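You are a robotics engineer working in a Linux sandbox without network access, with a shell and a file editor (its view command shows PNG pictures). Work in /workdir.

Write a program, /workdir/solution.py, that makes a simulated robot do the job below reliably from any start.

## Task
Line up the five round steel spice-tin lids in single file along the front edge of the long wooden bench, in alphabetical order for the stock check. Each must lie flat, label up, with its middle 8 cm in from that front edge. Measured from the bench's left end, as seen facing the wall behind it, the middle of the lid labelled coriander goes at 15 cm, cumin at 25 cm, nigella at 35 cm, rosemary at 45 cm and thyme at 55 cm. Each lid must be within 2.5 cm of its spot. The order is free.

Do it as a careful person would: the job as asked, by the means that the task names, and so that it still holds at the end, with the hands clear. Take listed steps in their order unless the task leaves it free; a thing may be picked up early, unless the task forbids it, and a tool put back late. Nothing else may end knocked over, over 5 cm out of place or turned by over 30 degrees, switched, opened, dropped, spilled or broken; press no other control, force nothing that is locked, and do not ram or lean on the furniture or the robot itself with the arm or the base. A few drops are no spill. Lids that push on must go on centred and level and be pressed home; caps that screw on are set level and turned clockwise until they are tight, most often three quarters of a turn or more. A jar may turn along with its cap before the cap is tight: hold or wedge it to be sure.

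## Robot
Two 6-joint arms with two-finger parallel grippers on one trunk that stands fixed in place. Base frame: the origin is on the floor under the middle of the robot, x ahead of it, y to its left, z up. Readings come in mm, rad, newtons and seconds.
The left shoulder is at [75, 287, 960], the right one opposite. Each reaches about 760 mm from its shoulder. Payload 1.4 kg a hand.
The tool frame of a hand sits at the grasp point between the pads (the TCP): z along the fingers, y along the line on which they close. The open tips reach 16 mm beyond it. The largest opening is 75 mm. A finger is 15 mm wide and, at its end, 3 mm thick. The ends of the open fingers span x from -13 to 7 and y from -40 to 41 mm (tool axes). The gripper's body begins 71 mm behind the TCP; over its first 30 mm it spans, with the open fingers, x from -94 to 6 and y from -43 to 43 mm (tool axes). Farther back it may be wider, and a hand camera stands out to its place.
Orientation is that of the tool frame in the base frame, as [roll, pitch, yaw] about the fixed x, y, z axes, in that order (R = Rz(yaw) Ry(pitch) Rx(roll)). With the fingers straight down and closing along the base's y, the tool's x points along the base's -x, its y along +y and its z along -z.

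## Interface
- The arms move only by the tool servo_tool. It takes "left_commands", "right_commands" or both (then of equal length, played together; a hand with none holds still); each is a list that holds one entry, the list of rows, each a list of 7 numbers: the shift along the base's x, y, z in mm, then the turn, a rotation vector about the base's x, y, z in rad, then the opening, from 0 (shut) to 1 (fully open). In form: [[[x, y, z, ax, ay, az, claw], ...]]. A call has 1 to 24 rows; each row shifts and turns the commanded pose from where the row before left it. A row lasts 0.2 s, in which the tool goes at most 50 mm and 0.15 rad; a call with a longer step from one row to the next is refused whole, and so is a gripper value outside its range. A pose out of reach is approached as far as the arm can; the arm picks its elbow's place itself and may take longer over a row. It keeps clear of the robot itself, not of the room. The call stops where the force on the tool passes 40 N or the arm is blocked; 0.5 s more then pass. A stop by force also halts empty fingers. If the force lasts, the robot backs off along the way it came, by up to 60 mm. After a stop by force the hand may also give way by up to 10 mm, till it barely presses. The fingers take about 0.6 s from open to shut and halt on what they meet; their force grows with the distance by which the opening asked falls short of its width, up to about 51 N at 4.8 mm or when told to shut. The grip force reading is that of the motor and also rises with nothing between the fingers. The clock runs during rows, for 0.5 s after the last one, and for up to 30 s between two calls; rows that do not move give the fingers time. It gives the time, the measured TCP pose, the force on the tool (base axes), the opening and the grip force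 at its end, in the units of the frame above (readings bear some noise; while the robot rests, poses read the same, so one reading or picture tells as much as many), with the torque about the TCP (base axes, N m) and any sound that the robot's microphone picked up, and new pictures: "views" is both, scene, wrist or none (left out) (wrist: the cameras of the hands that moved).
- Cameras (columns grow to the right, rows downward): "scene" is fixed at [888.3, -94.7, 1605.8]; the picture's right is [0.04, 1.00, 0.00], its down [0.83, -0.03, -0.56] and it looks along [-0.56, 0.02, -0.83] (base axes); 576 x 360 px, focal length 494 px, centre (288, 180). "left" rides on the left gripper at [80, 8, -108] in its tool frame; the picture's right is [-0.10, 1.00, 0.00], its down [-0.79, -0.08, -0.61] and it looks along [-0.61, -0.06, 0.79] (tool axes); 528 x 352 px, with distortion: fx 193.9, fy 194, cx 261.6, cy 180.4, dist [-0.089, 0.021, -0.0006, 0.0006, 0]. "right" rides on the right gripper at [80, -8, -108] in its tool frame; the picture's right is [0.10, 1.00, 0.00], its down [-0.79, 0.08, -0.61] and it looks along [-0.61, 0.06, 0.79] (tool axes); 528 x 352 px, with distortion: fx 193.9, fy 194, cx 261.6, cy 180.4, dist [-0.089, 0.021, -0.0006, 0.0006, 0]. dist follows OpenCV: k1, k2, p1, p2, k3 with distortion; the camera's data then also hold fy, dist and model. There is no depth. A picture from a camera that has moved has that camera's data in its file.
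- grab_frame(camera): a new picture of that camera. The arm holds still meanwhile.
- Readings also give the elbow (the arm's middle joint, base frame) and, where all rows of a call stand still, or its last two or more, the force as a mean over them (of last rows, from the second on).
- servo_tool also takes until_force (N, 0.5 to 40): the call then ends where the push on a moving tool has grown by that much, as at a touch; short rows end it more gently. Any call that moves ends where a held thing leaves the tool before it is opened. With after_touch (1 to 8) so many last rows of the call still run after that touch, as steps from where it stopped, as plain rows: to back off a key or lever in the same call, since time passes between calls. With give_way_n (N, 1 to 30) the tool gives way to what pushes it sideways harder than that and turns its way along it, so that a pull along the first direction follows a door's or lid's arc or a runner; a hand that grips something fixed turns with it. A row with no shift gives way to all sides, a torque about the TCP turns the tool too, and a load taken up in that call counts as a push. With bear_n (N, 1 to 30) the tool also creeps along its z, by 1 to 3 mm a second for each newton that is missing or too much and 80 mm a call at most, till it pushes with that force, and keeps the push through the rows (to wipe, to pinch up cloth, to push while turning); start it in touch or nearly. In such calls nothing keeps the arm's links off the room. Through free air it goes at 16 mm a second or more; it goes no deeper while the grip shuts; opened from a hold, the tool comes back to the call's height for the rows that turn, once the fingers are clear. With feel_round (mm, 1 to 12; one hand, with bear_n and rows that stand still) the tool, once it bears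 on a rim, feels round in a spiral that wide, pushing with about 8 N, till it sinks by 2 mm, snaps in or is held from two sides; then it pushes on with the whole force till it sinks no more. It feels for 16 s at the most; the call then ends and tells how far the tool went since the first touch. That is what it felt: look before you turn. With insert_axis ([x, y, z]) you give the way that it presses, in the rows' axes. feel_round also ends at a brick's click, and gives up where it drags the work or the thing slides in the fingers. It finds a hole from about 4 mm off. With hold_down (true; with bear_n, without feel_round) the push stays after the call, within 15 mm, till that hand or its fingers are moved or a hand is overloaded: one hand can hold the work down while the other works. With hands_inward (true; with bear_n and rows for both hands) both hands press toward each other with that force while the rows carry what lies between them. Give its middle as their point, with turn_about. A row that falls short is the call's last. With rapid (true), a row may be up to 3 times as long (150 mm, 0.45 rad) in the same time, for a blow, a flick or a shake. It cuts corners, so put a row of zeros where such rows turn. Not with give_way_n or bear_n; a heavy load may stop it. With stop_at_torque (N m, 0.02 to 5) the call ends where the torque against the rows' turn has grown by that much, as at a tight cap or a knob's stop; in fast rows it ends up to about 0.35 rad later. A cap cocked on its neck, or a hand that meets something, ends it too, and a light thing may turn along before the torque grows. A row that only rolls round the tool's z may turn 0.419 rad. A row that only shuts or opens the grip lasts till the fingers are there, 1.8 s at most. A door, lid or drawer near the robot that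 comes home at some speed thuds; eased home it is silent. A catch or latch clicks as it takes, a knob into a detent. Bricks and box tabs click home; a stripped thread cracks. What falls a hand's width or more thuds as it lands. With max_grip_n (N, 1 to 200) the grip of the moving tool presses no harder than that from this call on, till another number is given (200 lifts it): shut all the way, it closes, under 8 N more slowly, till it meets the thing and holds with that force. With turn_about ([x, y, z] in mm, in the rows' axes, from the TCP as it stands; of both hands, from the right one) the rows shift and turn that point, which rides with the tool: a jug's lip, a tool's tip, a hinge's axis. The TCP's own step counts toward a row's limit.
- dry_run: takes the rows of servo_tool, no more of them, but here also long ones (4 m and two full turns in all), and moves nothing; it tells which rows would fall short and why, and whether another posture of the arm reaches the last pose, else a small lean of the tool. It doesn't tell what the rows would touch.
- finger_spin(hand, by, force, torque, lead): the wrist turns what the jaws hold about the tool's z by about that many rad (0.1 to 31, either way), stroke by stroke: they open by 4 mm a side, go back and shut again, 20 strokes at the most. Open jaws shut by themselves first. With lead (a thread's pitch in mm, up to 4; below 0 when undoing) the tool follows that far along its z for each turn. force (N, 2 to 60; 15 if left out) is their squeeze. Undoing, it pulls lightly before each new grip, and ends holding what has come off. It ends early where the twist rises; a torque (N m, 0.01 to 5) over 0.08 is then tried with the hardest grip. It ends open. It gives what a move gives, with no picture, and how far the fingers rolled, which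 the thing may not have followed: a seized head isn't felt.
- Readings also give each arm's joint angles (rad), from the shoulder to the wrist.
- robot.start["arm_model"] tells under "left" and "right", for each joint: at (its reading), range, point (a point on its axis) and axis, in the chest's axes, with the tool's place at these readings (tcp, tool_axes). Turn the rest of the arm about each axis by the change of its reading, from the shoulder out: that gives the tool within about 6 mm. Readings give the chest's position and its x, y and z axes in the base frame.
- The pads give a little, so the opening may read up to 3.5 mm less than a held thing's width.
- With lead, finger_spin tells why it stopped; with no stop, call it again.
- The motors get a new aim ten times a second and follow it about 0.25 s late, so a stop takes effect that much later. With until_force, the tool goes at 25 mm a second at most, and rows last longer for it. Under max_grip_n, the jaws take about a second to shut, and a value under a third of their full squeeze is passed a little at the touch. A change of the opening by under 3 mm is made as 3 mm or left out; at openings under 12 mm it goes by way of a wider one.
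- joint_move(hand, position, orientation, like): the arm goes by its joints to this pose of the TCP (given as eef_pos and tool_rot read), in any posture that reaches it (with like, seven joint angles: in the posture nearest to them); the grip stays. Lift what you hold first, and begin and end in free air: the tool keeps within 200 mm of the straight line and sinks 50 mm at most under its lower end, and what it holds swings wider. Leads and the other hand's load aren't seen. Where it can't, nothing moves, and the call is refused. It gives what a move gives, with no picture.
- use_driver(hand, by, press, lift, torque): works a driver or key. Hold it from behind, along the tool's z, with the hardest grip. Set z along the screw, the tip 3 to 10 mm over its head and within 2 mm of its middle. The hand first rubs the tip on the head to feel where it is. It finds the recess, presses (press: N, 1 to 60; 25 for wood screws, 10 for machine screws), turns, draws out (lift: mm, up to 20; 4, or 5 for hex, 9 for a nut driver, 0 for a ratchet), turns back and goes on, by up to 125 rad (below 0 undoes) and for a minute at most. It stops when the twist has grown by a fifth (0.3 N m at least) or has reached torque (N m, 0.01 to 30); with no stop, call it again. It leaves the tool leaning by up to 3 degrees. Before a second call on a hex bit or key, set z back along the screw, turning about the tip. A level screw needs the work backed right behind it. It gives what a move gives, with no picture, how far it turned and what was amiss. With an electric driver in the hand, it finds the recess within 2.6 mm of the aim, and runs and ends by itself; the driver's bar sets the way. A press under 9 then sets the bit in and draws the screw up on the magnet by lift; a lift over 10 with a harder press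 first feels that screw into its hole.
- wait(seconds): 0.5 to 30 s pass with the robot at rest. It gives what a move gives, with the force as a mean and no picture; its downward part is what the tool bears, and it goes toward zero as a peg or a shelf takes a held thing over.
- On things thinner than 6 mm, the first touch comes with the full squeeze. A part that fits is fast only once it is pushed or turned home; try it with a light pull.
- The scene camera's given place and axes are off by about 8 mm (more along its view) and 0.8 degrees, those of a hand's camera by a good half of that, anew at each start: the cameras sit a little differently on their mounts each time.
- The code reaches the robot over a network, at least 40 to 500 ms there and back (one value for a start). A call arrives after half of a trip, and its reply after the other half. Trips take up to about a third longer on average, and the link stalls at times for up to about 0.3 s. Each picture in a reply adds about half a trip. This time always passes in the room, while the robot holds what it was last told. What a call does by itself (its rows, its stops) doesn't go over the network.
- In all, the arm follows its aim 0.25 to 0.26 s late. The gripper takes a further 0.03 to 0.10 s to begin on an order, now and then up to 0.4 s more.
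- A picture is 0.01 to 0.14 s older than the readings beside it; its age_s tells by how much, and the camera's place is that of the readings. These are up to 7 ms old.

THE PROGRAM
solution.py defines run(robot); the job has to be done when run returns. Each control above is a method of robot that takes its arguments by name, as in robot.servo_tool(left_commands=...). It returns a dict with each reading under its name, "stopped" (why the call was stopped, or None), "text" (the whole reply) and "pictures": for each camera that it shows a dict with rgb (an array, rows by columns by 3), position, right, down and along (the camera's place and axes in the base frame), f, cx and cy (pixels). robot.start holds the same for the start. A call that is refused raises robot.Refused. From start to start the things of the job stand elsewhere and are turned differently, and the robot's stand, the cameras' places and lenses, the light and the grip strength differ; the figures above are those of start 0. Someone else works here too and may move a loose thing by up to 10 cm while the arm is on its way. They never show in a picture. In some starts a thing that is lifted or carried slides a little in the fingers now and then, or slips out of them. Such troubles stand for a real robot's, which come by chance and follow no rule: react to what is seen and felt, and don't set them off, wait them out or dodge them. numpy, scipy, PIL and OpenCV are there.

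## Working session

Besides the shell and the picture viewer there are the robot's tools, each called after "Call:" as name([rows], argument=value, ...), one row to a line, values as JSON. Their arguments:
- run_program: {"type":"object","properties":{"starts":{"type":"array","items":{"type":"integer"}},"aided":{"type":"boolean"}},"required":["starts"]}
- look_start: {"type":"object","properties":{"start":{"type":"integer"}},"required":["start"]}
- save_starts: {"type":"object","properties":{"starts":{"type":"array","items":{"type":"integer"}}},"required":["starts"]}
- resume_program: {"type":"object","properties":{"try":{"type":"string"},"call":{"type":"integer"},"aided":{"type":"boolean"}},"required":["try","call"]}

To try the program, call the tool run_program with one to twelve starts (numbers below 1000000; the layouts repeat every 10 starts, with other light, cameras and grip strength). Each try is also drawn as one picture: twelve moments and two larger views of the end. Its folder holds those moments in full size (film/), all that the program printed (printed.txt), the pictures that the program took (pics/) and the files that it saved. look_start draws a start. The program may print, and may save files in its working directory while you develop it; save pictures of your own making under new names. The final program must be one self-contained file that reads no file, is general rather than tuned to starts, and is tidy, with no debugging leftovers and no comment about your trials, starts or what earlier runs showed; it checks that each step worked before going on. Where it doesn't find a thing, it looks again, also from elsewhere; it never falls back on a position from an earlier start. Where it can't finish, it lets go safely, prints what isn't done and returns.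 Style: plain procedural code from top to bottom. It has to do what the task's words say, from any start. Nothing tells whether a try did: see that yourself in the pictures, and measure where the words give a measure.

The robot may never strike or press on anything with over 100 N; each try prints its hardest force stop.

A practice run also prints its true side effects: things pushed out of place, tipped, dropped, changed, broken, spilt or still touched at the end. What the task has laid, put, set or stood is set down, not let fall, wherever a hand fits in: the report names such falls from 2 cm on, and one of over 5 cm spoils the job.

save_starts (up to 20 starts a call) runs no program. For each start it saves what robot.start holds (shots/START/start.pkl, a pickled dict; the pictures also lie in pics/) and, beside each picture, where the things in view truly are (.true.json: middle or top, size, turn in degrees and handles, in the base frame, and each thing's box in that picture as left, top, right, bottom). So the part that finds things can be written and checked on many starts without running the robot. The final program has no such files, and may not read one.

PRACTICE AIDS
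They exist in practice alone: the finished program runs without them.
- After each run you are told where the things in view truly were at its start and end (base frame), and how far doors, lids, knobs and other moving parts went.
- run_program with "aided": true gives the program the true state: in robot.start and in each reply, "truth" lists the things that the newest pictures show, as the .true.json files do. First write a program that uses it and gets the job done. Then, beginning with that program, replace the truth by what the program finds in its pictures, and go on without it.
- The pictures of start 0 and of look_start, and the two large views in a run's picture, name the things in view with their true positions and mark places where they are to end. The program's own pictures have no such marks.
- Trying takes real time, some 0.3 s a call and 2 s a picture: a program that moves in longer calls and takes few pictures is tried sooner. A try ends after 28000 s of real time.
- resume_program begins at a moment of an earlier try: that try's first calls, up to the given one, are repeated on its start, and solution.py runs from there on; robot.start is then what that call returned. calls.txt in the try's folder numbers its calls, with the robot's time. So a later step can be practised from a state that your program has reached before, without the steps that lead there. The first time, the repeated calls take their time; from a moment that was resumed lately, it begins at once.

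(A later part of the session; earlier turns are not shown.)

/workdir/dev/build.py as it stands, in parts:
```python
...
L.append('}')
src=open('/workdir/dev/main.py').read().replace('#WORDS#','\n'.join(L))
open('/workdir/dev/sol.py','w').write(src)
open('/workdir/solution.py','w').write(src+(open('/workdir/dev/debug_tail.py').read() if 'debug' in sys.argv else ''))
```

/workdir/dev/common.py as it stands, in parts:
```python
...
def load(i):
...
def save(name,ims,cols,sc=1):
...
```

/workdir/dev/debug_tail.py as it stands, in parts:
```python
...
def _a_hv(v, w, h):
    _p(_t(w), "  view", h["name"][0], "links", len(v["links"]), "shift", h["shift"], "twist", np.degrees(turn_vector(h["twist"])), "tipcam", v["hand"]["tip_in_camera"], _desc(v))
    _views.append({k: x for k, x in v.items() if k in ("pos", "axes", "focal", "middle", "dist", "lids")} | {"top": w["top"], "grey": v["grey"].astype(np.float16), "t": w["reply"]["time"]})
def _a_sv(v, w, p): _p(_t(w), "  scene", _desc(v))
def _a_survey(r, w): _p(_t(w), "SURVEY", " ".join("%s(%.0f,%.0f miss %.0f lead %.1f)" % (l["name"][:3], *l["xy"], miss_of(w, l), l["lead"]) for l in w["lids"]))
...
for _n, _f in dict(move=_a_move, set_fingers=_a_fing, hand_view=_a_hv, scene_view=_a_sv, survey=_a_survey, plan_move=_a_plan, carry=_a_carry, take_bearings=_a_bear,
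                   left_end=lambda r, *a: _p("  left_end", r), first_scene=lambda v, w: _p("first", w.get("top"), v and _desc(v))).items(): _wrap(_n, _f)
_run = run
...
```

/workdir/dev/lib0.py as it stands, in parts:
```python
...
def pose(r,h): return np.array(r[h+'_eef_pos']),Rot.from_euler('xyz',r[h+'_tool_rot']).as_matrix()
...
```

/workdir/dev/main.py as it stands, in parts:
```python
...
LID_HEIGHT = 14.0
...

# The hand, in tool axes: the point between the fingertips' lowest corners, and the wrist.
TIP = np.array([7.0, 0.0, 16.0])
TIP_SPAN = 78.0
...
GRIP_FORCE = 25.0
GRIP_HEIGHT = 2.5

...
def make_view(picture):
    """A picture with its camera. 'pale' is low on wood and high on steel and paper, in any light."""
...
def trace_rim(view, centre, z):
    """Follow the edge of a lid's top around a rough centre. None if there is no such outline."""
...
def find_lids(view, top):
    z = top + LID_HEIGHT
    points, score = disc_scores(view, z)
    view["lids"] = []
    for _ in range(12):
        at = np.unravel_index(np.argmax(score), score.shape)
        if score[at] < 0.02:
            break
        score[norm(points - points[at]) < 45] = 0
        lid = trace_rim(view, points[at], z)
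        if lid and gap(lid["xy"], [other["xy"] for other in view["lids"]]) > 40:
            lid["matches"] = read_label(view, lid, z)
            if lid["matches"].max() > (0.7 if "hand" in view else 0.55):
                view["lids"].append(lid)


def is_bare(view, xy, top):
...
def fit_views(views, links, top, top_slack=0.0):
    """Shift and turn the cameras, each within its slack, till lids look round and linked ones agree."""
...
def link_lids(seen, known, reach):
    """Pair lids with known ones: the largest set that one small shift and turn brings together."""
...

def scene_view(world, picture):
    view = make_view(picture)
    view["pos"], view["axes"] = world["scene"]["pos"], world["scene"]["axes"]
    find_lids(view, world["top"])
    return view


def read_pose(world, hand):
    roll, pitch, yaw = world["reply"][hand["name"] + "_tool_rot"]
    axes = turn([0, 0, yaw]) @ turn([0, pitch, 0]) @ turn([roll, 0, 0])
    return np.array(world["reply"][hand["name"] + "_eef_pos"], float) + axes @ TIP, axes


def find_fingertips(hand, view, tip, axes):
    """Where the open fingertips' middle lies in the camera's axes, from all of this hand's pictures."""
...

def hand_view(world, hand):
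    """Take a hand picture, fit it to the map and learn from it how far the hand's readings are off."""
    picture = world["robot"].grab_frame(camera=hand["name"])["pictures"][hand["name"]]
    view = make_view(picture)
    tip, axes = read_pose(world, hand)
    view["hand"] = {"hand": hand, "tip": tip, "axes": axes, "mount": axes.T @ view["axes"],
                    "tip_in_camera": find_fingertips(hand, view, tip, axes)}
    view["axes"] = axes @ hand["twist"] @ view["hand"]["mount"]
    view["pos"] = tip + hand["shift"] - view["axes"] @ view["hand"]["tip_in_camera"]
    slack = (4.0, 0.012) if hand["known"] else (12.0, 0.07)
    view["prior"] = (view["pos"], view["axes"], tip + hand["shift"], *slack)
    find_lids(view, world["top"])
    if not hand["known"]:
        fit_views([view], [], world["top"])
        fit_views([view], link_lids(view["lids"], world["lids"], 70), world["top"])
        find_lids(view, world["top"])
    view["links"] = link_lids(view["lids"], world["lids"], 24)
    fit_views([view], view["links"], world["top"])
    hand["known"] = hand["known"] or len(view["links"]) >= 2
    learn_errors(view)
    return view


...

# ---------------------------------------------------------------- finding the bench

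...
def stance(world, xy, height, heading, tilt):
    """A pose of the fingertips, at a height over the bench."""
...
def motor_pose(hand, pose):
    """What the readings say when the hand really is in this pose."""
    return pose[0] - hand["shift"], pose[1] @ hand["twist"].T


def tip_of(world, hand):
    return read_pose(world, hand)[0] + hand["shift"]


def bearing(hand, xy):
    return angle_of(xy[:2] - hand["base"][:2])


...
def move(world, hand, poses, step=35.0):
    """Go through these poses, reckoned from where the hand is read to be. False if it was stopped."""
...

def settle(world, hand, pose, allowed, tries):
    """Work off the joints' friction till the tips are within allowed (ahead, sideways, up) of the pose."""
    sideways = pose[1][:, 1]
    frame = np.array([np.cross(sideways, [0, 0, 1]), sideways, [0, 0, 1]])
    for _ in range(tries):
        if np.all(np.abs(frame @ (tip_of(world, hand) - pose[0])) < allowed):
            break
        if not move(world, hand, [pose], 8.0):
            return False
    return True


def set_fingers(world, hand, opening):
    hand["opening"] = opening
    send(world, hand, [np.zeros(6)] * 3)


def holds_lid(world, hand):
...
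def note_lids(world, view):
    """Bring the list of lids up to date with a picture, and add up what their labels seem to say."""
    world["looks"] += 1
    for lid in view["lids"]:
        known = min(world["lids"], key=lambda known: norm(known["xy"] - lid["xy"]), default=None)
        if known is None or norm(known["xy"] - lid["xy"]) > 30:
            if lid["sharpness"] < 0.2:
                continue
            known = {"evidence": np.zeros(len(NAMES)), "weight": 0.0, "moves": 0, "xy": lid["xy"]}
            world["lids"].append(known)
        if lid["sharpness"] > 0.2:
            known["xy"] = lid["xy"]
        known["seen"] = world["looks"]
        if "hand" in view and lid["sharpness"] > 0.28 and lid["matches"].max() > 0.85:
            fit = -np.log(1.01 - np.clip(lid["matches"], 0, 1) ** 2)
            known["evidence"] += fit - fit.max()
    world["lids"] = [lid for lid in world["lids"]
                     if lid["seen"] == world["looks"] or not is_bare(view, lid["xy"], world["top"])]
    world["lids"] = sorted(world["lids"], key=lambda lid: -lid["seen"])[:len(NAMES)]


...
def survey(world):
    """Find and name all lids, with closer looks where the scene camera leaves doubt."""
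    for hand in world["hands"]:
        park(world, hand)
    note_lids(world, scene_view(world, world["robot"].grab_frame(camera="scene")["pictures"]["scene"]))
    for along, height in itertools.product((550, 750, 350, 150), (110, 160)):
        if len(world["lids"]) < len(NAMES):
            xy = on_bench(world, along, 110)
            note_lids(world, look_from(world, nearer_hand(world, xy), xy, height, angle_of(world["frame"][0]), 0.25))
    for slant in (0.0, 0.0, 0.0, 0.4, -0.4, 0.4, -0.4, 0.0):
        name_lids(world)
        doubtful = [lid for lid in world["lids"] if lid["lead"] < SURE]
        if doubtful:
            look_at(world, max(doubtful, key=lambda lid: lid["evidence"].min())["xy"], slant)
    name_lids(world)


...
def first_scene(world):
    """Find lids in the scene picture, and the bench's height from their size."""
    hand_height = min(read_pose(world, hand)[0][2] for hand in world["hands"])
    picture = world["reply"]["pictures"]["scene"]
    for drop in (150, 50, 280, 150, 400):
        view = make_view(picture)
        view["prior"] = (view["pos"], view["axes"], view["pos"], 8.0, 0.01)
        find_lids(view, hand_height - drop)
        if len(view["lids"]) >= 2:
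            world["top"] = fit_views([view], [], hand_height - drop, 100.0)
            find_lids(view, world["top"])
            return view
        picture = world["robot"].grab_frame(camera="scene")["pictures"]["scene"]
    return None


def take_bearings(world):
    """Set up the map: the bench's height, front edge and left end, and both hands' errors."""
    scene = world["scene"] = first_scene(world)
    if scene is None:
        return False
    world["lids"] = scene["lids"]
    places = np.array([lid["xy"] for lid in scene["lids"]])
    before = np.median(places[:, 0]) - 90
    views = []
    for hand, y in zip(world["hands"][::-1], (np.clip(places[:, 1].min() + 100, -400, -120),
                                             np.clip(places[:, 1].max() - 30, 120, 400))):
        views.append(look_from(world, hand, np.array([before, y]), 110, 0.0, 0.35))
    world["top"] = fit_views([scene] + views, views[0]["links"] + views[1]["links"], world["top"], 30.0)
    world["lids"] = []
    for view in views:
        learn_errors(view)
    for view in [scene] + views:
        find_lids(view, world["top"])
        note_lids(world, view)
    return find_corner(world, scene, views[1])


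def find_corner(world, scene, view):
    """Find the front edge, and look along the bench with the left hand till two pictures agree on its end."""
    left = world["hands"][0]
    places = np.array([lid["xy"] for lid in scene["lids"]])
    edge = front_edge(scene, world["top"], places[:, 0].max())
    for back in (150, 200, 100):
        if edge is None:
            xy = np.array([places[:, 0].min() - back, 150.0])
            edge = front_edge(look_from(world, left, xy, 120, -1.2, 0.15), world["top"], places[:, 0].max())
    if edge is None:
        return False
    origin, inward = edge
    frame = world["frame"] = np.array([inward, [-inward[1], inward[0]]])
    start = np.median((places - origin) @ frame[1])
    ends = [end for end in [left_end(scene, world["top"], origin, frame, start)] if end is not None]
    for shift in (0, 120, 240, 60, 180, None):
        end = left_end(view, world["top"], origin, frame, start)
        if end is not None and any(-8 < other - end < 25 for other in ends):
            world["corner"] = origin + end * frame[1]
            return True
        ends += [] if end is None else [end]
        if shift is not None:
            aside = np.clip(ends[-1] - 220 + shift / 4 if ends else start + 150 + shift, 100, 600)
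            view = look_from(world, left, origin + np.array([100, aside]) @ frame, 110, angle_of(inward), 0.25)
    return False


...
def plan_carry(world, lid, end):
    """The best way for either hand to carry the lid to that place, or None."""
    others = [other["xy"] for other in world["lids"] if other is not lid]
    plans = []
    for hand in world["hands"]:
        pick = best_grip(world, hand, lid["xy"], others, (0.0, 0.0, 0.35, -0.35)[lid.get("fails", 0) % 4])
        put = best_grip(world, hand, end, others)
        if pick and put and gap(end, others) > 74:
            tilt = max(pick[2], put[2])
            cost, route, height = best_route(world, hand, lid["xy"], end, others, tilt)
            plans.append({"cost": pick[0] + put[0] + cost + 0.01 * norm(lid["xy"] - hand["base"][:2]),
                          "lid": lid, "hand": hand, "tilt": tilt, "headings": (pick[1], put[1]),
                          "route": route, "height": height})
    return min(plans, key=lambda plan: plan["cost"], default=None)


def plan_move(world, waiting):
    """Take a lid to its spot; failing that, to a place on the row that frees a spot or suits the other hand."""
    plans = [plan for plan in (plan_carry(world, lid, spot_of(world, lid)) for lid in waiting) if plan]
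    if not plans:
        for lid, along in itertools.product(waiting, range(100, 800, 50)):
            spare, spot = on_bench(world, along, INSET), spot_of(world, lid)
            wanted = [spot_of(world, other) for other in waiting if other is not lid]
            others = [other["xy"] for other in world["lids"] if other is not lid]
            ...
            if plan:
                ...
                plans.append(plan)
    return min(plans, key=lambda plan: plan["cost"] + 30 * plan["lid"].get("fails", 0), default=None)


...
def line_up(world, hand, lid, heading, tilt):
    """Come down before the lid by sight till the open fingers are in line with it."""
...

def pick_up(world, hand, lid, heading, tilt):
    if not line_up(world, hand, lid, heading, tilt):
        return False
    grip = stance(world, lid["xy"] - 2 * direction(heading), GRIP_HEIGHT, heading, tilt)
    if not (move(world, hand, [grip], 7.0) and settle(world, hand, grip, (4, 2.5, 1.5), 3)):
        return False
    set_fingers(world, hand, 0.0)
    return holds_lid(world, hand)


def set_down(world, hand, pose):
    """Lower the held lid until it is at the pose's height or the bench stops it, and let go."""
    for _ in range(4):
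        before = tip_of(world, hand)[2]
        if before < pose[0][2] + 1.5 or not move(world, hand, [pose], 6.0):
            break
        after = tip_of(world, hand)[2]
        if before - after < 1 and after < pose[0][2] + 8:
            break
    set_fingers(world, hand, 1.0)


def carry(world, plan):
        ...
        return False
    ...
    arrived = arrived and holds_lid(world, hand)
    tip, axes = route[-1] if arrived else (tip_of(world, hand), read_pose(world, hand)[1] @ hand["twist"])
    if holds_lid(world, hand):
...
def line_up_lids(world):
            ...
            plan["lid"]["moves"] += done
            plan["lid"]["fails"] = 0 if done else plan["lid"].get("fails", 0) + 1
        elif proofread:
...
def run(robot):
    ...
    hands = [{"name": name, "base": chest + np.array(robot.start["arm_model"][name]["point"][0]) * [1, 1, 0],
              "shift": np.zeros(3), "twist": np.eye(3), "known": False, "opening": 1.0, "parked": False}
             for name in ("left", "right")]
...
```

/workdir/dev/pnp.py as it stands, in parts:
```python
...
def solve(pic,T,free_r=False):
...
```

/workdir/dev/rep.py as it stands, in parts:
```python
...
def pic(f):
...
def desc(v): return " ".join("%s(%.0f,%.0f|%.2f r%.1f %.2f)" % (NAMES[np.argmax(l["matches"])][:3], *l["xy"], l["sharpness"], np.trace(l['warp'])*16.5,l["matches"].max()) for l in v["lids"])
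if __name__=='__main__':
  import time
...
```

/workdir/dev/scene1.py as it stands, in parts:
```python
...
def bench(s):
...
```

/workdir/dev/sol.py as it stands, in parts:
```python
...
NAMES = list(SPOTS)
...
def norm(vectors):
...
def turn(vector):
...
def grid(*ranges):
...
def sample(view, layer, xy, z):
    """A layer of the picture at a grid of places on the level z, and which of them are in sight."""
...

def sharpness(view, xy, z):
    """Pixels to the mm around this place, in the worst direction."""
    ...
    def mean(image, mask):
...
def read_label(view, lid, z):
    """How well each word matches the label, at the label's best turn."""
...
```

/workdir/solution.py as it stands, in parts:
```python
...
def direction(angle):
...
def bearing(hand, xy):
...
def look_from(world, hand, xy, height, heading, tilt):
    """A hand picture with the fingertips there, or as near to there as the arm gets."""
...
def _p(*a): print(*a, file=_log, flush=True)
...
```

```bash
cd /workdir; cat > dev/picks.py <<'E'
import sys,glob,re,numpy as np
num=lambda s:[float(x) for x in re.findall(r'-?\d+\.?\d*',s)]
for d in sorted(glob.glob('/workdir/runs/%s_start*'%sys.argv[1]),key=lambda d:int(d.split('start')[-1])):
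    L=open(d+'/debug.txt').read().splitlines();o=[]
    for i,l in enumerate(L):
        if 'fingers 0.0' in l and ' move ' in L[i-1]:
            m=L[i-1];tip=num(l.split('tip')[1]);tg=num(m.split('[')[1].split(']')[0]);F=num(m.split('F')[1].split(']')[0]);w=num(l.split('fingers')[1])[1]
            o.append('%s z%.1f F%.0f d%.0f w%.0f'%(m.split()[2],tip[2],F[2],np.hypot(tip[0]-tg[0],tip[1]-tg[1]),w))
    print(d.split('start')[-1],' | '.join(o))
E
python3 dev/picks.py 006; cat runs/006_start8/printed.txt; python3 - <<'E'
import sys;sys.path.insert(0,'/workdir/dev')
from common import *
T=pickle.load(open('/workdir/dev/TT.pkl','rb'))
save('t',[T[n]*200 for n in sorted(T)],5,1.2)
E
fc-list | head -30; find / -name "*.ttf" -o -name "*.otf" 2>/dev/null | grep -v proc | head -20; cat dev/lab1.py
```

```text
1 r z3.4 F2 d3 w66 | r z3.0 F1 d2 w66 | l z4.1 F-0 d2 w66 | l z3.6 F-0 d1 w66 | l z3.3 F1 d2 w67
2 l z3.2 F3 d4 w66 | r z4.3 F2 d1 w66 | r z2.7 F-1 d2 w68 | l z3.7 F3 d1 w68 | l z3.2 F2 d1 w66
3 l z2.4 F7 d15 w66 | l z3.7 F1 d2 w66 | r z3.9 F0 d3 w67 | l z3.6 F0 d1 w68 | l z3.2 F3 d1 w68 | l z3.6 F-0 d2 w66
4 r z3.9 F0 d2 w66 | r z2.8 F2 d3 w68 | l z3.6 F1 d1 w66 | r z3.5 F0 d2 w66 | l z3.4 F0 d2 w68
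5 l z3.8 F0 d1 w67 | l z3.1 F0 d2 w68 | l z1.9 F1 d0 w66 | l z3.6 F1 d2 w68
6 r z3.6 F0 d3 w67 | r z3.9 F0 d3 w66 | l z3.8 F1 d2 w66 | l z3.8 F2 d2 w66 | r z3.6 F-0 d3 w66
7 l z3.0 F4 d6 w68 | l z4.9 F1 d3 w66 | r z1.8 F2 d1 w68 | l z3.8 F1 d3 w66 | l z2.9 F3 d4 w67
8 r z3.0 F1 d1 w66 | l z3.5 F9 d9 w66 | l z3.6 F8 d11 w66 | r z4.7 F2 d2 w68 | r z4.4 F0 d3 w68 | r z4.4 F0 d2 w66 | r z3.3 F1 d3 w66 | r z2.7 F-0 d1 w68
9 l z3.1 F3 d2 w66 | r z3.6 F2 d4 w66 | r z4.3 F2 d2 w68 | l z3.3 F2 d1 w68 | r z3.8 F-0 d2 w66
Done: all five lids lie at their spots.
import sys; sys.path.insert(0,'/workdir/dev')
from common import *
from vis import *
D=pickle.load(open('dev/D.pkl','rb'))
acc={};ex=[]
u=np.arange(-26,26,.25)+.125
g=grid(u,u)
rect=cv2.GaussianBlur(((abs(g[...,0])<10.3)&(abs(g[...,1])<21.3)).astype(np.float32),(0,0),3)
mask=(~((abs(g[...,0])<7.5)&(abs(g[...,1])<19))&(np.linalg.norm(g,axis=-1)<28)&(abs(g[...,0])<15)).astype(np.uint8)
for s,c,t,r,v,ls,n in D:
    if n<3 or c=='scene': continue
    rgb=v['rgb'].astype(np.float32)
    for l in ls:
        if l['name'] and l['area']>0.4 and l['scale']>.38 and l['share']>.75:
            pts=l['xy']+np.stack([-g[...,1],g[...,0]],-1)
            im,seen=sample(v,rgb,pts,834.)
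            if seen.mean()<.97: continue
            im=np.ascontiguousarray(im[...,:2].mean(-1))
            try: cc,W=cv2.findTransformECC(im,rect,np.eye(2,3,dtype=np.float32),cv2.MOTION_EUCLIDEAN,(3,50,1e-4),mask,1)
            except cv2.error: continue
            if cc<.93: continue
            im=cv2.warpAffine(im,W,im.shape[::-1],flags=cv2.INTER_CUBIC,borderMode=cv2.BORDER_REPLICATE)
            paper=np.median(im[(abs(g[...,0])>6.5)&(abs(g[...,0])<8.5)&(abs(g[...,1])<18)])
            acc.setdefault(l['name'],[]).append((im/paper,l['area'],W[:,2]+W[:,:2]@[104,104]-104))
out=[];TT={}
for n,a in sorted(acc.items()):
    sharp=[np.mean(np.diff(cv2.GaussianBlur(x[0],(0,0),1.5)[80:128,30:178],axis=1)**2) for x in a]
    idx=np.argsort(sharp)[::-1][:8]
    TT[n]=np.mean([a[i][0] for i in idx],0)
    print(n,len(a),np.mean([x[2] for x in a],0)/4);out.append(TT[n][50:158]*220)
pickle.dump(TT,open('dev/TT.pkl','wb'))
save('t',out,3,2.4)bash: fc-list: command not found
```

View /workdir/dev/t.png

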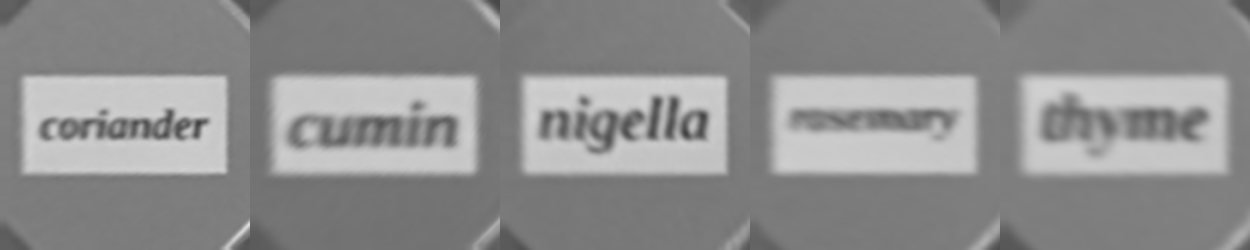

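```bash
cd /workdir; cat > dev/lab2.py <<'E'
import sys,re; sys.path.insert(0,'/workdir/dev')
from common import pickle,glob,save
from sol import *
u=np.arange(-26,26,.25)+.125
g=grid(u,u)
rect=cv2.GaussianBlur(((abs(g[...,0])<10.3)&(abs(g[...,1])<21.3)).astype(np.float32),(0,0),2)
mask=(~((abs(g[...,0])<7.8)&(abs(g[...,1])<19))&(norm(g)<28)&(abs(g[...,0])<15)).astype(np.uint8)
OLD=pickle.load(open('/workdir/dev/TT0.pkl','rb'));acc={}
for d in sorted(glob.glob('/workdir/runs/00[5-9]_start*')):
    V=pickle.load(open(d+'/views.pkl','rb'))
    S=[(float(l.split()[0]),[(m[0],np.array([float(m[1]),float(m[2])])) for m in re.findall(r'(\w+)\((-?\d+),(-?\d+) miss',l)]) for l in open(d+'/debug.txt') if 'SURVEY' in l]
    for v in V:
        v['grey']=v['grey'].astype(np.float32);v['open']=np.ones(v['grey'].shape,np.uint8)
        cur=([s for t,s in S if t<=v['t']] or [S[0][1]])[-1]
        for l in v['lids']:
            n3,p=min(cur,key=lambda c:norm(c[1]-l['xy']))
            if l['sharpness']<.8 or l['share']<.85 or norm(p-l['xy'])>15: continue
            n=[x for x in NAMES if x[:3]==n3][0]
            def patch(a): return sample(v,'grey',l['xy']+(g[...,::-1]*[1,-1])@turn([0,0,a])[:2,:2]@l['warp'],v['top']+14)[0]
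            A=np.radians(np.arange(0,360,4.))
            a=max(A,key=lambda a:cv2.matchTemplate(patch(a),OLD[n][50:158,10:198].astype(np.float32),cv2.TM_CCOEFF_NORMED).max())
            def hp(x): return (x-cv2.GaussianBlur(x,(0,0),6)).astype(np.float32)
            best=None
            for b in (a,a+np.pi):
                im=patch(b)
                try: cc,W=cv2.findTransformECC(im,rect,np.eye(2,3,dtype=np.float32),cv2.MOTION_AFFINE,(3,50,1e-4),mask,1)
                except cv2.error: continue
                im=cv2.warpAffine(im,W,im.shape[::-1],flags=cv2.INTER_CUBIC,borderMode=cv2.BORDER_REPLICATE)
                sc=cv2.matchTemplate(im[68:140,22:186],OLD[n][72:136,26:182].astype(np.float32),cv2.TM_CCOEFF_NORMED).max()
                if cc>.9 and (best is None or sc>best[0]): best=(sc,im)
            if best and best[0]>.7:
                im=best[1];paper=np.median(im[(abs(g[...,0])>7)&(abs(g[...,0])<8.7)&(abs(g[...,1])<18)])
                acc.setdefault(n,[]).append(im/paper)
out=[];TT={}
for n,a in sorted(acc.items()):
    sharp=[np.sqrt(np.mean(np.diff(cv2.GaussianBlur(x,(0,0),1.)[78:130,30:178],axis=1)**2)*np.mean(np.diff(cv2.GaussianBlur(x,(0,0),1.)[78:130,30:178],axis=0)**2)) for x in a]
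    idx=np.argsort(sharp)[::-1][:7];ref=a[idx[0]];m=((abs(g[...,0])<8.5)&(abs(g[...,1])<20)).astype(np.uint8)
    for it in range(2):
        al=[]
        for i in idx:
            cc,W=cv2.findTransformECC(a[i],ref,np.eye(2,3,dtype=np.float32),cv2.MOTION_AFFINE,(3,50,1e-4),m,3)
            if cc>.9: al.append(cv2.warpAffine(a[i],W,ref.shape[::-1],flags=cv2.INTER_CUBIC,borderMode=cv2.BORDER_REPLICATE))
        ref=np.mean(al,0)
    TT[n]=ref;print(n,len(a),len(al));out.append(ref[50:158]*220)
pickle.dump(TT,open('/workdir/dev/TT.pkl','wb'))
save('t',out,3,2)
E
cp -n dev/TT.pkl dev/TT0.pkl; python3 dev/lab2.py
```

```text
coriander 13 7
cumin 8 7
nigella 11 7
rosemary 2 1
thyme 7 7
```

View /workdir/dev/t.png

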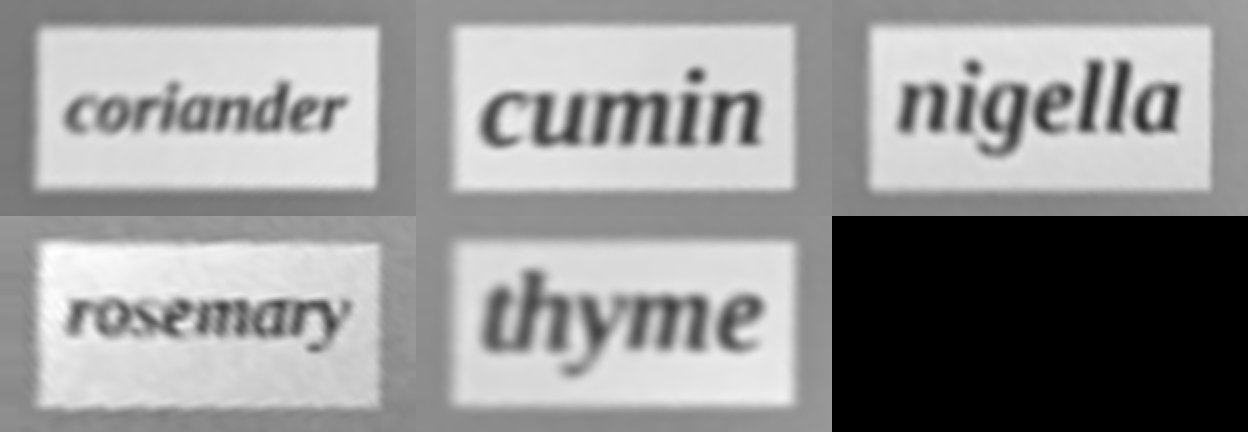

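```bash
cd /workdir; tail -2 runs/005_start0/calls.txt; python3 dev/build.py debug; cat >> solution.py <<'E'

def run(robot):
    chest = np.array(robot.start["chest position"], float)
    hands = [{"name": name, "base": chest + np.array([60, y, 0.]),
              "shift": np.array(s), "twist": turn(np.radians(t)), "known": True, "opening": 1.0, "parked": True}
             for name, y, s, t in (("left", 300, [-4., -2, 4], [1.3, -1, -1]), ("right", -300, [0., 3, 7], [2, -2.4, -4.4]))]
    P = {"coriander": (428, 232), "cumin": (429, 130), "nigella": (431, 33), "rosemary": (430, -63), "thyme": (433, -161)}
    world = {"robot": robot, "reply": robot.start, "hands": hands, "lids": [{"xy": np.array(p, float)} for p in P.values()], "looks": 0, "top": 820.}
    _p("0 SURVEY", " ".join("%s(%d,%d miss" % (n[:3], *p) for n, p in P.items()))
    for hand, names in ((hands[0], NAMES[:4]), (hands[1], NAMES[:0:-1])):
        for n in names:
            xy = np.array(P[n], float)
            for slant, ahead in ((0, 45), (0.5, 38), (-0.5, 42)):
                h = bearing(hand, xy) + slant
                look_from(world, hand, xy + ahead * direction(h), 40, h, 0.28)
    _pk.dump(_views, open("views.pkl", "wb"))
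E
```

```text
153 308.1 s servo_tool
154 308.3 s grab_frame
```

Call:
resume_program(try="runs/005_start0", call=154)

```text
start 0: the program ran to its end; ended at 396 s after 50 calls; force stops 0; side effects: none; picture: runs/007_start0/film.png
truly, at the start (base frame, mm): coriander tin lid middle [530.0, -57.0, 827.0], turned 180.0 degrees; long bench top [480.0, -450.0, 820.0], turned 180.0 degrees; cumin tin lid middle [570.0, 53.0, 827.0], turned 180.0 degrees; nigella tin lid middle [530.0, -227.0, 827.0], turned 180.0 degrees; rosemary tin lid middle [590.0, -142.0, 827.0], turned 180.0 degrees; thyme tin lid middle [540.0, -347.0, 827.0], turned 180.0 degrees
truly, at the end (base frame, mm): coriander tin lid middle [428.0, 232.0, 827.0], turned -153.0 degrees; long bench top [480.0, -450.0, 820.0], turned 180.0 degrees; cumin tin lid middle [429.0, 130.0, 827.0], turned -179.0 degrees; nigella tin lid middle [431.0, 33.0, 827.0], turned -149.0 degrees; rosemary tin lid middle [430.0, -63.0, 827.0], turned -164.0 degrees; thyme tin lid middle [433.0, -161.0, 827.0], turned -154.0 degrees; seed box lid middle [820.0, -67.0, 899.0], turned -85.0 degrees; seed box middle [820.0, -67.0, 863.0], turned -85.0 degrees
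```

```bash
cd /workdir; sed -i 's/if best and best\[0\]>.7:/if best and best[0]>.55:/; s/\[::-1\]\[:7\]/[::-1][:9]/' dev/lab2.py; python3 dev/lab2.py; grep view runs/007_start0/debug.txt | cut -c1-220 | head -30
```

```text
coriander 17 9
cumin 13 9
nigella 18 9
rosemary 8 7
thyme 10 9
312.4   view l links 3 shift [-3.3 -1.7  6.9] twist [ 1.5 -1.7 -1.6] tipcam [  0.8 -14.7 145.5] cor(428,232|1.41 0.89 0.74) cum(429,130|0.86 0.92 0.68) nig(431,33|0.54 0.92 0.70)
315.4   view l links 2 shift [-2.5 -2.7  6.8] twist [ 2.1 -1.1 -1.9] tipcam [  1.  -14.7 145.6] cor(428,232|1.36 0.86 0.74) cum(429,130|1.24 0.88 0.66)
319.0   view l links 3 shift [-3.4  0.5  5.5] twist [ 0.4 -2.1 -1.8] tipcam [  0.9 -14.8 145.7] cor(428,232|1.33 0.90 0.76) cum(429,130|0.60 0.88 0.69) nig(431,33|0.33 0.89 0.76)
321.8   view l links 4 shift [-2.7 -0.4  5.7] twist [ 1.2 -1.6 -1.7] tipcam [  0.9 -14.8 145.8] cum(429,130|1.42 0.87 0.66) nig(431,33|0.76 0.89 0.65) ros(430,-63|0.45 0.91 0.85) thy(433,-161|0.29 0.91 0.80)
324.8   view l links 3 shift [-3.  -3.   5.2] twist [ 2.2 -1.1 -1.8] tipcam [  1.  -14.8 145.7] cum(429,130|1.36 0.90 0.66) cor(428,232|0.98 0.88 0.77) nig(431,33|1.02 0.93 0.63)
328.6   view l links 1 shift [-2.6 -0.1  3.8] twist [-0.2 -1.7 -1.1] tipcam [  1.1 -15.2 146.4] cum(429,130|1.33 0.90 0.66)
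330.9   view l links 3 shift [-1.9 -0.3  3.9] twist [ 0.8 -1.6 -1.5] tipcam [  1.1 -15.2 146.4] nig(431,33|1.40 0.94 0.62) ros(430,-63|0.71 0.90 0.82) thy(433,-161|0.40 0.92 0.76)
333.9   view l links 4 shift [-2.7 -2.9  2.8] twist [ 1.9 -0.8 -1.6] tipcam [  1.1 -15.2 146.3] cum(429,131|1.17 0.88 0.67) ros(430,-64|0.91 0.90 0.80) nig(431,33|1.34 0.91 0.61) thy(433,-162|0.58 0.90 0.77)
337.8   view l links 1 shift [-1.9  0.3  2.4] twist [-0. -1. -1.] tipcam [  1.1 -15.2 146.4] nig(431,33|1.31 0.94 0.65)
340.3   view l links 2 shift [-2.2  0.6  3. ] twist [ 0.5 -1.3 -1.3] tipcam [  1.1 -15.2 146.5] ros(430,-63|1.38 0.86 0.75) thy(433,-161|0.58 0.88 0.78)
343.1   view l links 3 shift [-3.7 -2.8  2.3] twist [ 1.6 -0.7 -1.5] tipcam [  1.1 -15.2 146.4] ros(430,-63|1.24 0.86 0.75) nig(431,33|1.25 0.93 0.62) thy(433,-161|0.70 0.90 0.72)
346.8   view l links 1 shift [-1.7  1.3  1.8] twist [ 0.2 -0.7 -0.8] tipcam [  1.1 -15.1 146.5] ros(430,-63|1.25 0.88 0.76)
358.8   view r links 5 shift [0.8 0.7 6.6] twist [ 2.2 -3.2 -4.7] tipcam [  2.9 -15.9 148. ] thy(433,-161|1.38 0.91 0.73) ros(430,-63|0.77 0.86 0.80) nig(431,34|0.46 0.93 0.78) cum(429,131|0.30 0.87 0.83) cor(428,232|0.2
362.1   view r links 1 shift [3.5 1.3 6.6] twist [ 3.9 -2.7 -5.1] tipcam [  2.9 -15.9 148. ] thy(433,-161|1.35 0.89 0.73)
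366.0   view r links 2 shift [-0.9  1.4  5.9] twist [ 0.6 -3.4 -4.5] tipcam [  2.8 -15.9 148.1] ros(430,-63|1.04 0.92 0.80) thy(433,-161|1.25 0.87 0.71)
369.0   view r links 3 shift [1.7 2.4 7.1] twist [ 2.3 -3.3 -4.7] tipcam [  2.8 -15.9 148. ] ros(430,-64|1.45 0.86 0.75) nig(431,33|0.72 0.91 0.69) cum(429,131|0.40 0.90 0.76) cor(428,233|0.24 0.88 0.84)
372.1   view r links 1 shift [4.2 3.9 5.9] twist [ 4.2 -1.8 -5.1] tipcam [  2.8 -15.9 148. ] ros(430,-63|1.33 0.80 0.74)
375.6   view r links 3 shift [-0.8  4.2  5.7] twist [ 0.7 -3.4 -4.6] tipcam [  2.8 -15.9 148. ] ros(430,-63|1.28 0.87 0.77) nig(431,34|0.90 0.92 0.69) cum(429,131|0.64 0.92 0.70) thy(433,-162|1.04 0.91 0.72)
378.9   view r links 3 shift [1.2 4.6 7.6] twist [ 2.4 -3.2 -4.9] tipcam [  2.8 -15.9 148. ] nig(431,33|1.42 0.90 0.63) cum(429,130|0.62 0.91 0.69) cor(428,232|0.31 0.93 0.88)
381.9   view r links 1 shift [4.1 5.8 6. ] twist [ 4.1 -1.3 -5.5] tipcam [  2.8 -15.9 148. ] nig(431,33|1.27 0.89 0.63)
385.6   view r links 4 shift [-1.1  5.7  5.1] twist [ 0.7 -3.5 -4.9] tipcam [  2.8 -15.9 148. ] cum(429,131|0.82 0.90 0.69) nig(431,33|1.27 0.86 0.59) ros(430,-64|1.22 0.91 0.77) cor(428,232|0.53 0.94 0.86)
389.0   view r links 2 shift [0.6 5.2 8.2] twist [ 1.9 -3.  -5.3] tipcam [  2.8 -15.9 148. ] cum(429,130|1.30 0.86 0.63) cor(427,232|0.44 0.94 0.88)
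391.9   view r links 1 shift [0.9 7.7 6.8] twist [ 3.1 -1.2 -6.1] tipcam [  2.8 -15.9 148. ] cum(429,130|1.10 0.77 0.60) ros(428,232|0.31 0.79 0.76)
395.5   view r links 1 shift [-1.3  5.2  8. ] twist [ 0.5 -3.2 -4.7] tipcam [  2.8 -15.9 148. ] cum(429,130|1.21 0.83 0.62) cor(427,232|0.63 0.93 0.84)
```

View /workdir/dev/t.png

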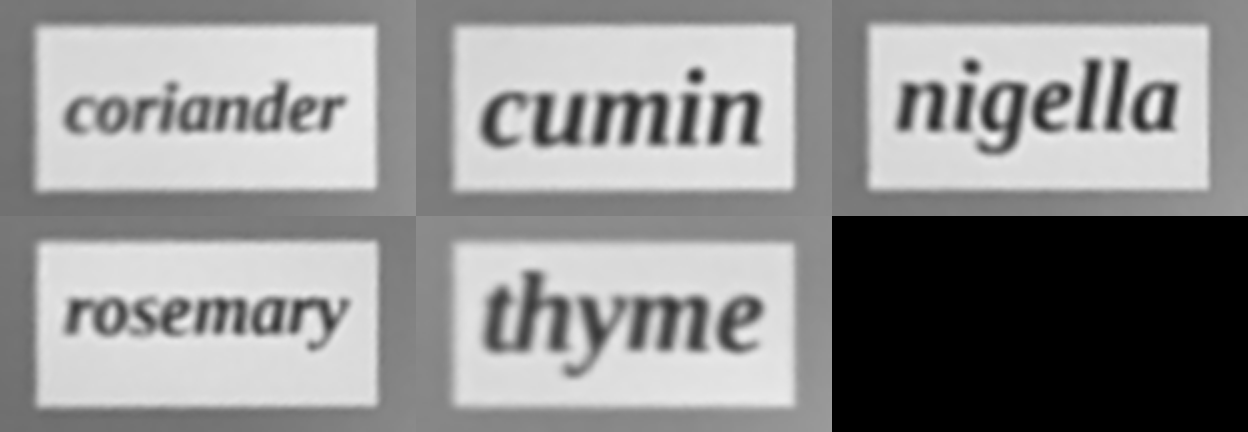

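```bash
cd /workdir; python3 dev/build.py debug; nproc; cat > dev/read2.py <<'E'
import sys,re; sys.path.insert(0,'/workdir/dev')
from common import pickle,glob,save
from sol import *
import sol
cv2.setNumThreads(1)
from multiprocessing import Pool
def job(d):
    R=[];V=pickle.load(open(d+'/views.pkl','rb'))
    S=[(float(l.split()[0]),[(m[0],np.array([float(m[1]),float(m[2])])) for m in re.findall(r'(\w+)\((-?\d+),(-?\d+) miss',l)]) for l in open(d+'/debug.txt') if 'SURVEY' in l]
    for v in V:
        v['grey']=v['grey'].astype(np.float32);v['open']=np.ones(v['grey'].shape,np.uint8)
        cur=([s for t,s in S if t<=v['t']] or [S[0][1]])[-1]
        for l in v['lids']:
            n3,p=min(cur,key=lambda c:norm(c[1]-l['xy']))
            if norm(p-l['xy'])>35: print('stray',d[-10:],v['t'],l['xy'].round(),l['matches'].max().round(2));continue
            k=[x[:3] for x in NAMES].index(n3);m=sol.read_label(v,l,v['top']+14);f=-np.log(1.01-np.clip(m,0,1)**2)
            R.append((l['sharpness'],k,m[k],f[k]-np.delete(f,k).max(),l['share']))
    return R
if __name__=='__main__':
    R=np.array(sum(Pool().map(job,sorted(glob.glob('/workdir/runs/%s_start*'%sys.argv[1]))),[]))
    for a,b in ((0,.22),(.22,.28),(.28,.35),(.35,.45),(.45,.6),(.6,.9),(.9,3)):
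        r=R[(R[:,0]>=a)&(R[:,0]<b)]
        print(a,b,len(r),'ncc',np.percentile(r[:,2],[0,5,50]).round(2),'margin',np.percentile(r[:,3],[0,5,50]).round(2),'wrong',(r[:,3]<0).sum(),'by word',[np.median(r[r[:,1]==k,3]).round(2) for k in range(5)])
E
time python3 dev/read2.py '00[567]' 2>&1 | sed 's/np.float64//g'
```

```text
2
0 0.22 26 ncc [0.2  0.32 0.78] margin [-0.15 -0.02  0.11] wrong 3 by word [(0.16), (0.04), (0.4), (0.09), (0.2)]
0.22 0.28 73 ncc [0.06 0.38 0.87] margin [-0.25 -0.16  0.22] wrong 12 by word [(0.22), (0.09), (0.32), (0.19), (0.37)]
0.28 0.35 79 ncc [0.06 0.34 0.9 ] margin [-0.26 -0.14  0.37] wrong 15 by word [(0.35), (0.37), (0.38), (0.39), (0.36)]
0.35 0.45 86 ncc [0.07 0.43 0.92] margin [-0.21 -0.05  0.58] wrong 10 by word [(0.41), (0.52), (0.83), (0.36), (0.79)]
0.45 0.6 166 ncc [0.09 0.74 0.92] margin [-0.4  -0.01  0.69] wrong 9 by word [(0.35), (0.8), (0.88), (0.47), (0.84)]
0.6 0.9 108 ncc [0.39 0.77 0.9 ] margin [-0.13  0.11  0.71] wrong 5 by word [(0.59), (0.87), (0.87), (0.3), (0.97)]
0.9 3 78 ncc [0.68 0.77 0.91] margin [-0.12  0.27  1.  ] wrong 1 by word [(0.77), (1.29), (1.11), (0.74), (0.78)]
real	0m54.242s
user	1m35.975s
sys	0m0.138s
```

```bash
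cd /workdir; cp dev/main.py dev/main_v1.py; python3 - <<'E'
s=open('dev/main.py').read()
def rep(a,b,new):
    global s
    i=s.index(a);j=s.index(b,i);s=s[:i]+new+s[j:]
def sub(a,b):
    global s
    assert s.count(a)==1,(a,s.count(a));s=s.replace(a,b)
rep('def hand_view(','# ---------------------------------------------------------------- finding the bench','''def shift_at(hand, tip):
    """How far the fingertips lie from where they are read, carried over from the last picture."""
    last = hand["errors"][-1] if hand["errors"] else np.zeros(5)
    return last[2:] + (tip[:2] - last[:2]) @ hand["drift"]


def learn_errors(view):
    """Note the hand's twist and shift in a fitted picture, and how the shift drifts over the bench."""
    hand = view["hand"]
    hand["twist"] = view["tool"].T @ view["axes"] @ view["mount"].T
    hand["errors"].append(np.append(view["tip"][:2], view["pos"] + view["axes"] @ view["tip_in_camera"] - view["tip"]))
    places, shifts = np.split(hand["errors"] - np.mean(hand["errors"], axis=0), [2], axis=1)
    hand["drift"] = np.linalg.solve(places.T @ places + 130.0 ** 2 * np.eye(2), places.T @ shifts)


def expect_camera(view, shift, twist, slack):
    view["axes"] = view["tool"] @ twist @ view["mount"]
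    view["pos"] = view["tip"] + shift - view["axes"] @ view["tip_in_camera"]
    view["prior"] = (view["pos"], view["axes"], view["tip"] + shift, *slack)


def lock_on(world, view):
    """Find lids though the hand may lean quite otherwise than expected, and bring them onto the map."""
    hand, tries = view["hand"], []
    for lean in (0.0, 0.07, -0.07, 0.14, -0.14):
        twist = hand["twist"] @ turn([0, lean, 0])
        expect_camera(view, shift_at(hand, view["tip"]), twist, WIDE_SLACK)
        find_lids(view, world["top"])
        tries.append((sum(lid["matches"].max() - 0.65 for lid in view["lids"]), twist, view["lids"]))
    _, twist, view["lids"] = max(tries, key=lambda attempt: attempt[0])
    expect_camera(view, shift_at(hand, view["tip"]), twist, WIDE_SLACK)
    fit_views([view], [], world["top"])
    fit_views([view], link_lids(view["lids"], world["lids"], 70), world["top"])
    find_lids(view, world["top"])


def hand_view(world, hand):
    """Take a hand picture, fit it to the map and learn from it how far the hand's readings are off."""
    view = make_view(grab(world, hand["name"]))
    tip, tool = read_pose(world, hand)
    view.update(hand=hand, tip=tip, tool=tool, mount=tool.T @ view["axes"],
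                tip_in_camera=find_fingertips(hand, view, tip, tool))
    if hand["errors"]:
        expect_camera(view, shift_at(hand, tip), hand["twist"], NARROW_SLACK)
        find_lids(view, world["top"])
    if not view["lids"]:
        lock_on(world, view)
    view["links"] = link_lids(view["lids"], world["lids"], 24)
    fit_views([view], view["links"], world["top"])
    if view["links"]:
        learn_errors(view)
    return view


''')
rep('def scene_view(','def read_pose(','''def grab(world, camera):
    return world["robot"].grab_frame(camera=camera)["pictures"][camera]


def scene_view(world):
    view = make_view(grab(world, "scene"))
    view["pos"], view["axes"] = world["scene"]["pos"], world["scene"]["axes"]
    find_lids(view, world["top"])
    return view


''')
sub('scene_view(world, world["robot"].grab_frame(camera="scene")["pictures"]["scene"])','scene_view(world)')
sub('picture = world["robot"].grab_frame(camera="scene")["pictures"]["scene"]','picture = grab(world, "scene")')
sub('view["prior"] = (view["pos"], view["axes"], view["pos"], 8.0, 0.01)','view["prior"] = (view["pos"], view["axes"], view["pos"], *SCENE_SLACK)')
sub('''
# The hand, in tool axes''','''
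# How far (mm, rad) a camera may lie from where it is expected: the scene's, and a hand's at first and later.
SCENE_SLACK = (8.0, 0.01)
WIDE_SLACK = (12.0, 0.07)
NARROW_SLACK = (4.0, 0.015)

# The hand, in tool axes''')
sub('GRIP_HEIGHT = 2.5','GRIP_HEIGHT = 4.5')
sub('return pose[0] - hand["shift"], pose[1] @ hand["twist"].T','return pose[0] - shift_at(hand, pose[0]), pose[1] @ hand["twist"].T')
rep('def tip_of(','def bearing(','''def pose_of(world, hand):
    """Where the hand really is."""
    tip, axes = read_pose(world, hand)
    return tip + shift_at(hand, tip), axes @ hand["twist"]


def tip_of(world, hand):
    return pose_of(world, hand)[0]


''')
sub('''        tip, axes = read_pose(world, hand)
        tip, axes = tip + hand["shift"], axes @ hand["twist"]
''','''        tip, axes = pose_of(world, hand)
''')
sub('(tip_of(world, hand), read_pose(world, hand)[1] @ hand["twist"])','pose_of(world, hand)')
sub('''"shift": np.zeros(3), "twist": np.eye(3), "known": False, "opening": 1.0, "parked": False}''','''"errors": [], "drift": np.zeros((2, 3)), "twist": np.eye(3), "opening": 1.0, "parked": False}''')
rep('def take_bearings(','def find_corner(','''def take_bearings(world):
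    """Set up the map: the bench's height, front edge and left end, and both hands' errors."""
    scene = world["scene"] = first_scene(world)
    if scene is None:
        return False
    world["lids"] = scene["lids"]
    xs, ys = np.transpose([lid["xy"] for lid in scene["lids"]])
    views = []
    for hand, y in zip(world["hands"][::-1], (np.clip(ys.min() + 80, -450, 0), np.clip(ys.max() - 60, 0, 450))):
        for before, height in ((90, 115), (30, 80)):
            views.append(look_from(world, hand, np.array([np.median(xs) - before, y]), height, 0.0, 0.3))
    for view in views:
        view["hand"]["errors"] = []
        expect_camera(view, np.zeros(3), view["hand"]["twist"], WIDE_SLACK)
    world["top"] = fit_views([scene] + views, [link for view in views for link in view["links"]], world["top"], 30.0)
    world["lids"] = []
    for view in [scene] + views:
        find_lids(view, world["top"])
        note_lids(world, view)
        if view.get("links"):
            learn_errors(view)
    return find_corner(world, scene, views[-1])


''')
rep('def pick_up(','def set_down(','''def pick_up(world, hand, lid, heading, tilt):
    """Bring the fingers round the lid, just clear of the bench, and shut them."""
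    if not line_up(world, hand, lid, heading, tilt):
        return False
    height = GRIP_HEIGHT
    for _ in range(4):
        grip = stance(world, lid["xy"] - 2 * direction(heading), height, heading, tilt)
        if not move(world, hand, [grip], 7.0):
            return False
        borne = world["reply"][hand["name"] + "_force"][2]
        if tip_of(world, hand)[2] > world["top"] + LID_HEIGHT - 4:
            if borne > 10:
                return False
        elif borne > 4.5:
            height = GRIP_HEIGHT + 2.5
        if is_at(world, hand, grip, (4, 2.5, 1.8)):
            break
    set_fingers(world, hand, 0.0)
    return holds_lid(world, hand)


''')
rep('def settle(','def set_fingers(','''def is_at(world, hand, pose, allowed):
    """Whether the tips are within allowed (ahead, sideways, up) of the pose."""
    sideways = pose[1][:, 1]
    frame = np.array([np.cross(sideways, [0, 0, 1]), sideways, [0, 0, 1]])
    return np.all(np.abs(frame @ (tip_of(world, hand) - pose[0])) < allowed)


def settle(world, hand, pose, allowed, tries):
    """Work off the joints' friction with further small moves. False if one was stopped."""
    for _ in range(tries):
        if is_at(world, hand, pose, allowed):
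            break
        if not move(world, hand, [pose], 8.0):
            return False
    return True


''')
sub('''                view["lids"].append(lid)
''','''                view["lids"].append(lid)
    view["lids"] = sorted(view["lids"], key=lambda lid: -lid["matches"].max())[:len(NAMES)]
''')
sub('"weight": 0.0, "moves": 0,','"moves": 0, "fails": 0,')
s=s.replace('lid.get("fails", 0)','lid["fails"]').replace('plan["lid"].get("fails", 0)','plan["lid"]["fails"]')
open('dev/main.py','w').write(s)
d=open('dev/debug_tail.py').read()
d=d.replace('h["shift"]','shift_at(h, v["tip"])').replace('v["hand"]["tip_in_camera"]','v["tip_in_camera"]').replace('def _a_sv(v, w, p)','def _a_sv(v, w)')
d=d.replace('"dist", "lids")}','"dist", "lids", "tip", "tool", "mount", "tip_in_camera")}').replace('"grey": v["grey"].astype(np.float16), ','"open": np.packbits(v["open"]), "name": h["name"], ')
d=d.replace('left_end=lambda','lock_on=lambda r, w, v: _p("  lock_on", len(v["lids"])), left_end=lambda')
open('dev/debug_tail.py','w').write(d)
E
grep -n '"shift"\|"known"\|get("fails' dev/main.py
cat > dev/read3.py <<'E'
import sys,re; sys.path.insert(0,'/workdir/dev')
from common import pickle,glob,save
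from rep import *
import sol,os
cv2.setNumThreads(1)
from multiprocessing import Pool
def views(d):
    V=pickle.load(open(d+'/views.pkl','rb'));F=[f for f in sorted(glob.glob(d+'/pics/*t.png')) if '/000_' not in f][-len(V):]
    for v,f in zip(V,F):
        w=make_view(pic(f));w.update(pos=v['pos'],axes=v['axes'],top=v['top'],t=v['t'],hand=1,file=f,old=v)
        if 'open' in v: w['open']=np.unpackbits(v['open']).reshape(352,528)
        yield w
def job(d):
    R=[]
    S=[(float(l.split()[0]),[(m[0],np.array([float(m[1]),float(m[2])])) for m in re.findall(r'(\w+)\((-?\d+),(-?\d+) miss',l)]) for l in open(d+'/debug.txt') if 'SURVEY' in l]
    for v in views(d):
        if v['t']<S[0][0]: continue
        cur=[s for t,s in S if t<=v['t']][-1]
        for l in v['old']['lids']:
            l=trace_rim(v,l['xy'],v['top']+14)
            if l is None: continue
            n3,p=min(cur,key=lambda c:norm(c[1]-l['xy']))
            if norm(p-l['xy'])>35: print('stray',v['file'],l['xy'].round());continue
            k=[x[:3] for x in NAMES].index(n3);m=sol.read_label(v,l,v['top']+14);f=-np.log(1.01-np.clip(m,0,1)**2)
            R.append((l['sharpness'],k,m[k],f[k]-np.delete(f,k).max(),l['share']))
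    return R
if __name__=='__main__':
    R=np.array(sum(Pool().map(job,sorted(glob.glob('/workdir/runs/%s_start*'%sys.argv[1]))),[]))
    np.set_printoptions(precision=2)
    for a,b in ((0,.22),(.22,.28),(.28,.35),(.35,.45),(.45,.6),(.6,.9),(.9,3)):
        r=R[(R[:,0]>=a)&(R[:,0]<b)]
        print(a,b,len(r),'ncc',np.percentile(r[:,2],[0,5,50]),'margin',np.percentile(r[:,3],[0,5,50]),'wrong',(r[:,3]<0).sum(),'by word',np.array([np.median(r[r[:,1]==k,3]) for k in range(5)]))
E
python3 dev/build.py debug; time python3 dev/read3.py '006' 2>&1 | grep -v -i warn
```

```text
0 0.22 19 ncc [0.74 0.74 0.76] margin [-0.06  0.01  0.14] wrong 1 by word [0.14 0.12 0.34 0.12 0.29]
0.22 0.28 41 ncc [0.61 0.8  0.87] margin [-0.18  0.    0.3 ] wrong 2 by word [0.25 0.19 0.43 0.22 0.42]
0.28 0.35 40 ncc [0.73 0.75 0.91] margin [-0.29 -0.03  0.48] wrong 3 by word [0.55 0.52 0.49 0.4  0.45]
0.35 0.45 34 ncc [0.86 0.89 0.94] margin [0.1  0.3  0.83] wrong 0 by word [0.57 1.2  0.91 0.49 0.98]
0.45 0.6 123 ncc [0.81 0.84 0.94] margin [0.02 0.18 0.79] wrong 0 by word [0.4  0.8  1.06 0.46 1.18]
0.6 0.9 60 ncc [0.81 0.87 0.92] margin [0.13 0.29 0.91] wrong 0 by word [0.57 0.98 1.07 0.39 1.22]
0.9 3 27 ncc [0.85 0.87 0.94] margin [0.51 0.64 1.36] wrong 0 by word [1.12 1.7  1.45 0.51 0.71]
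real	0m43.166s
user	1m22.473s
sys	0m2.155s
```

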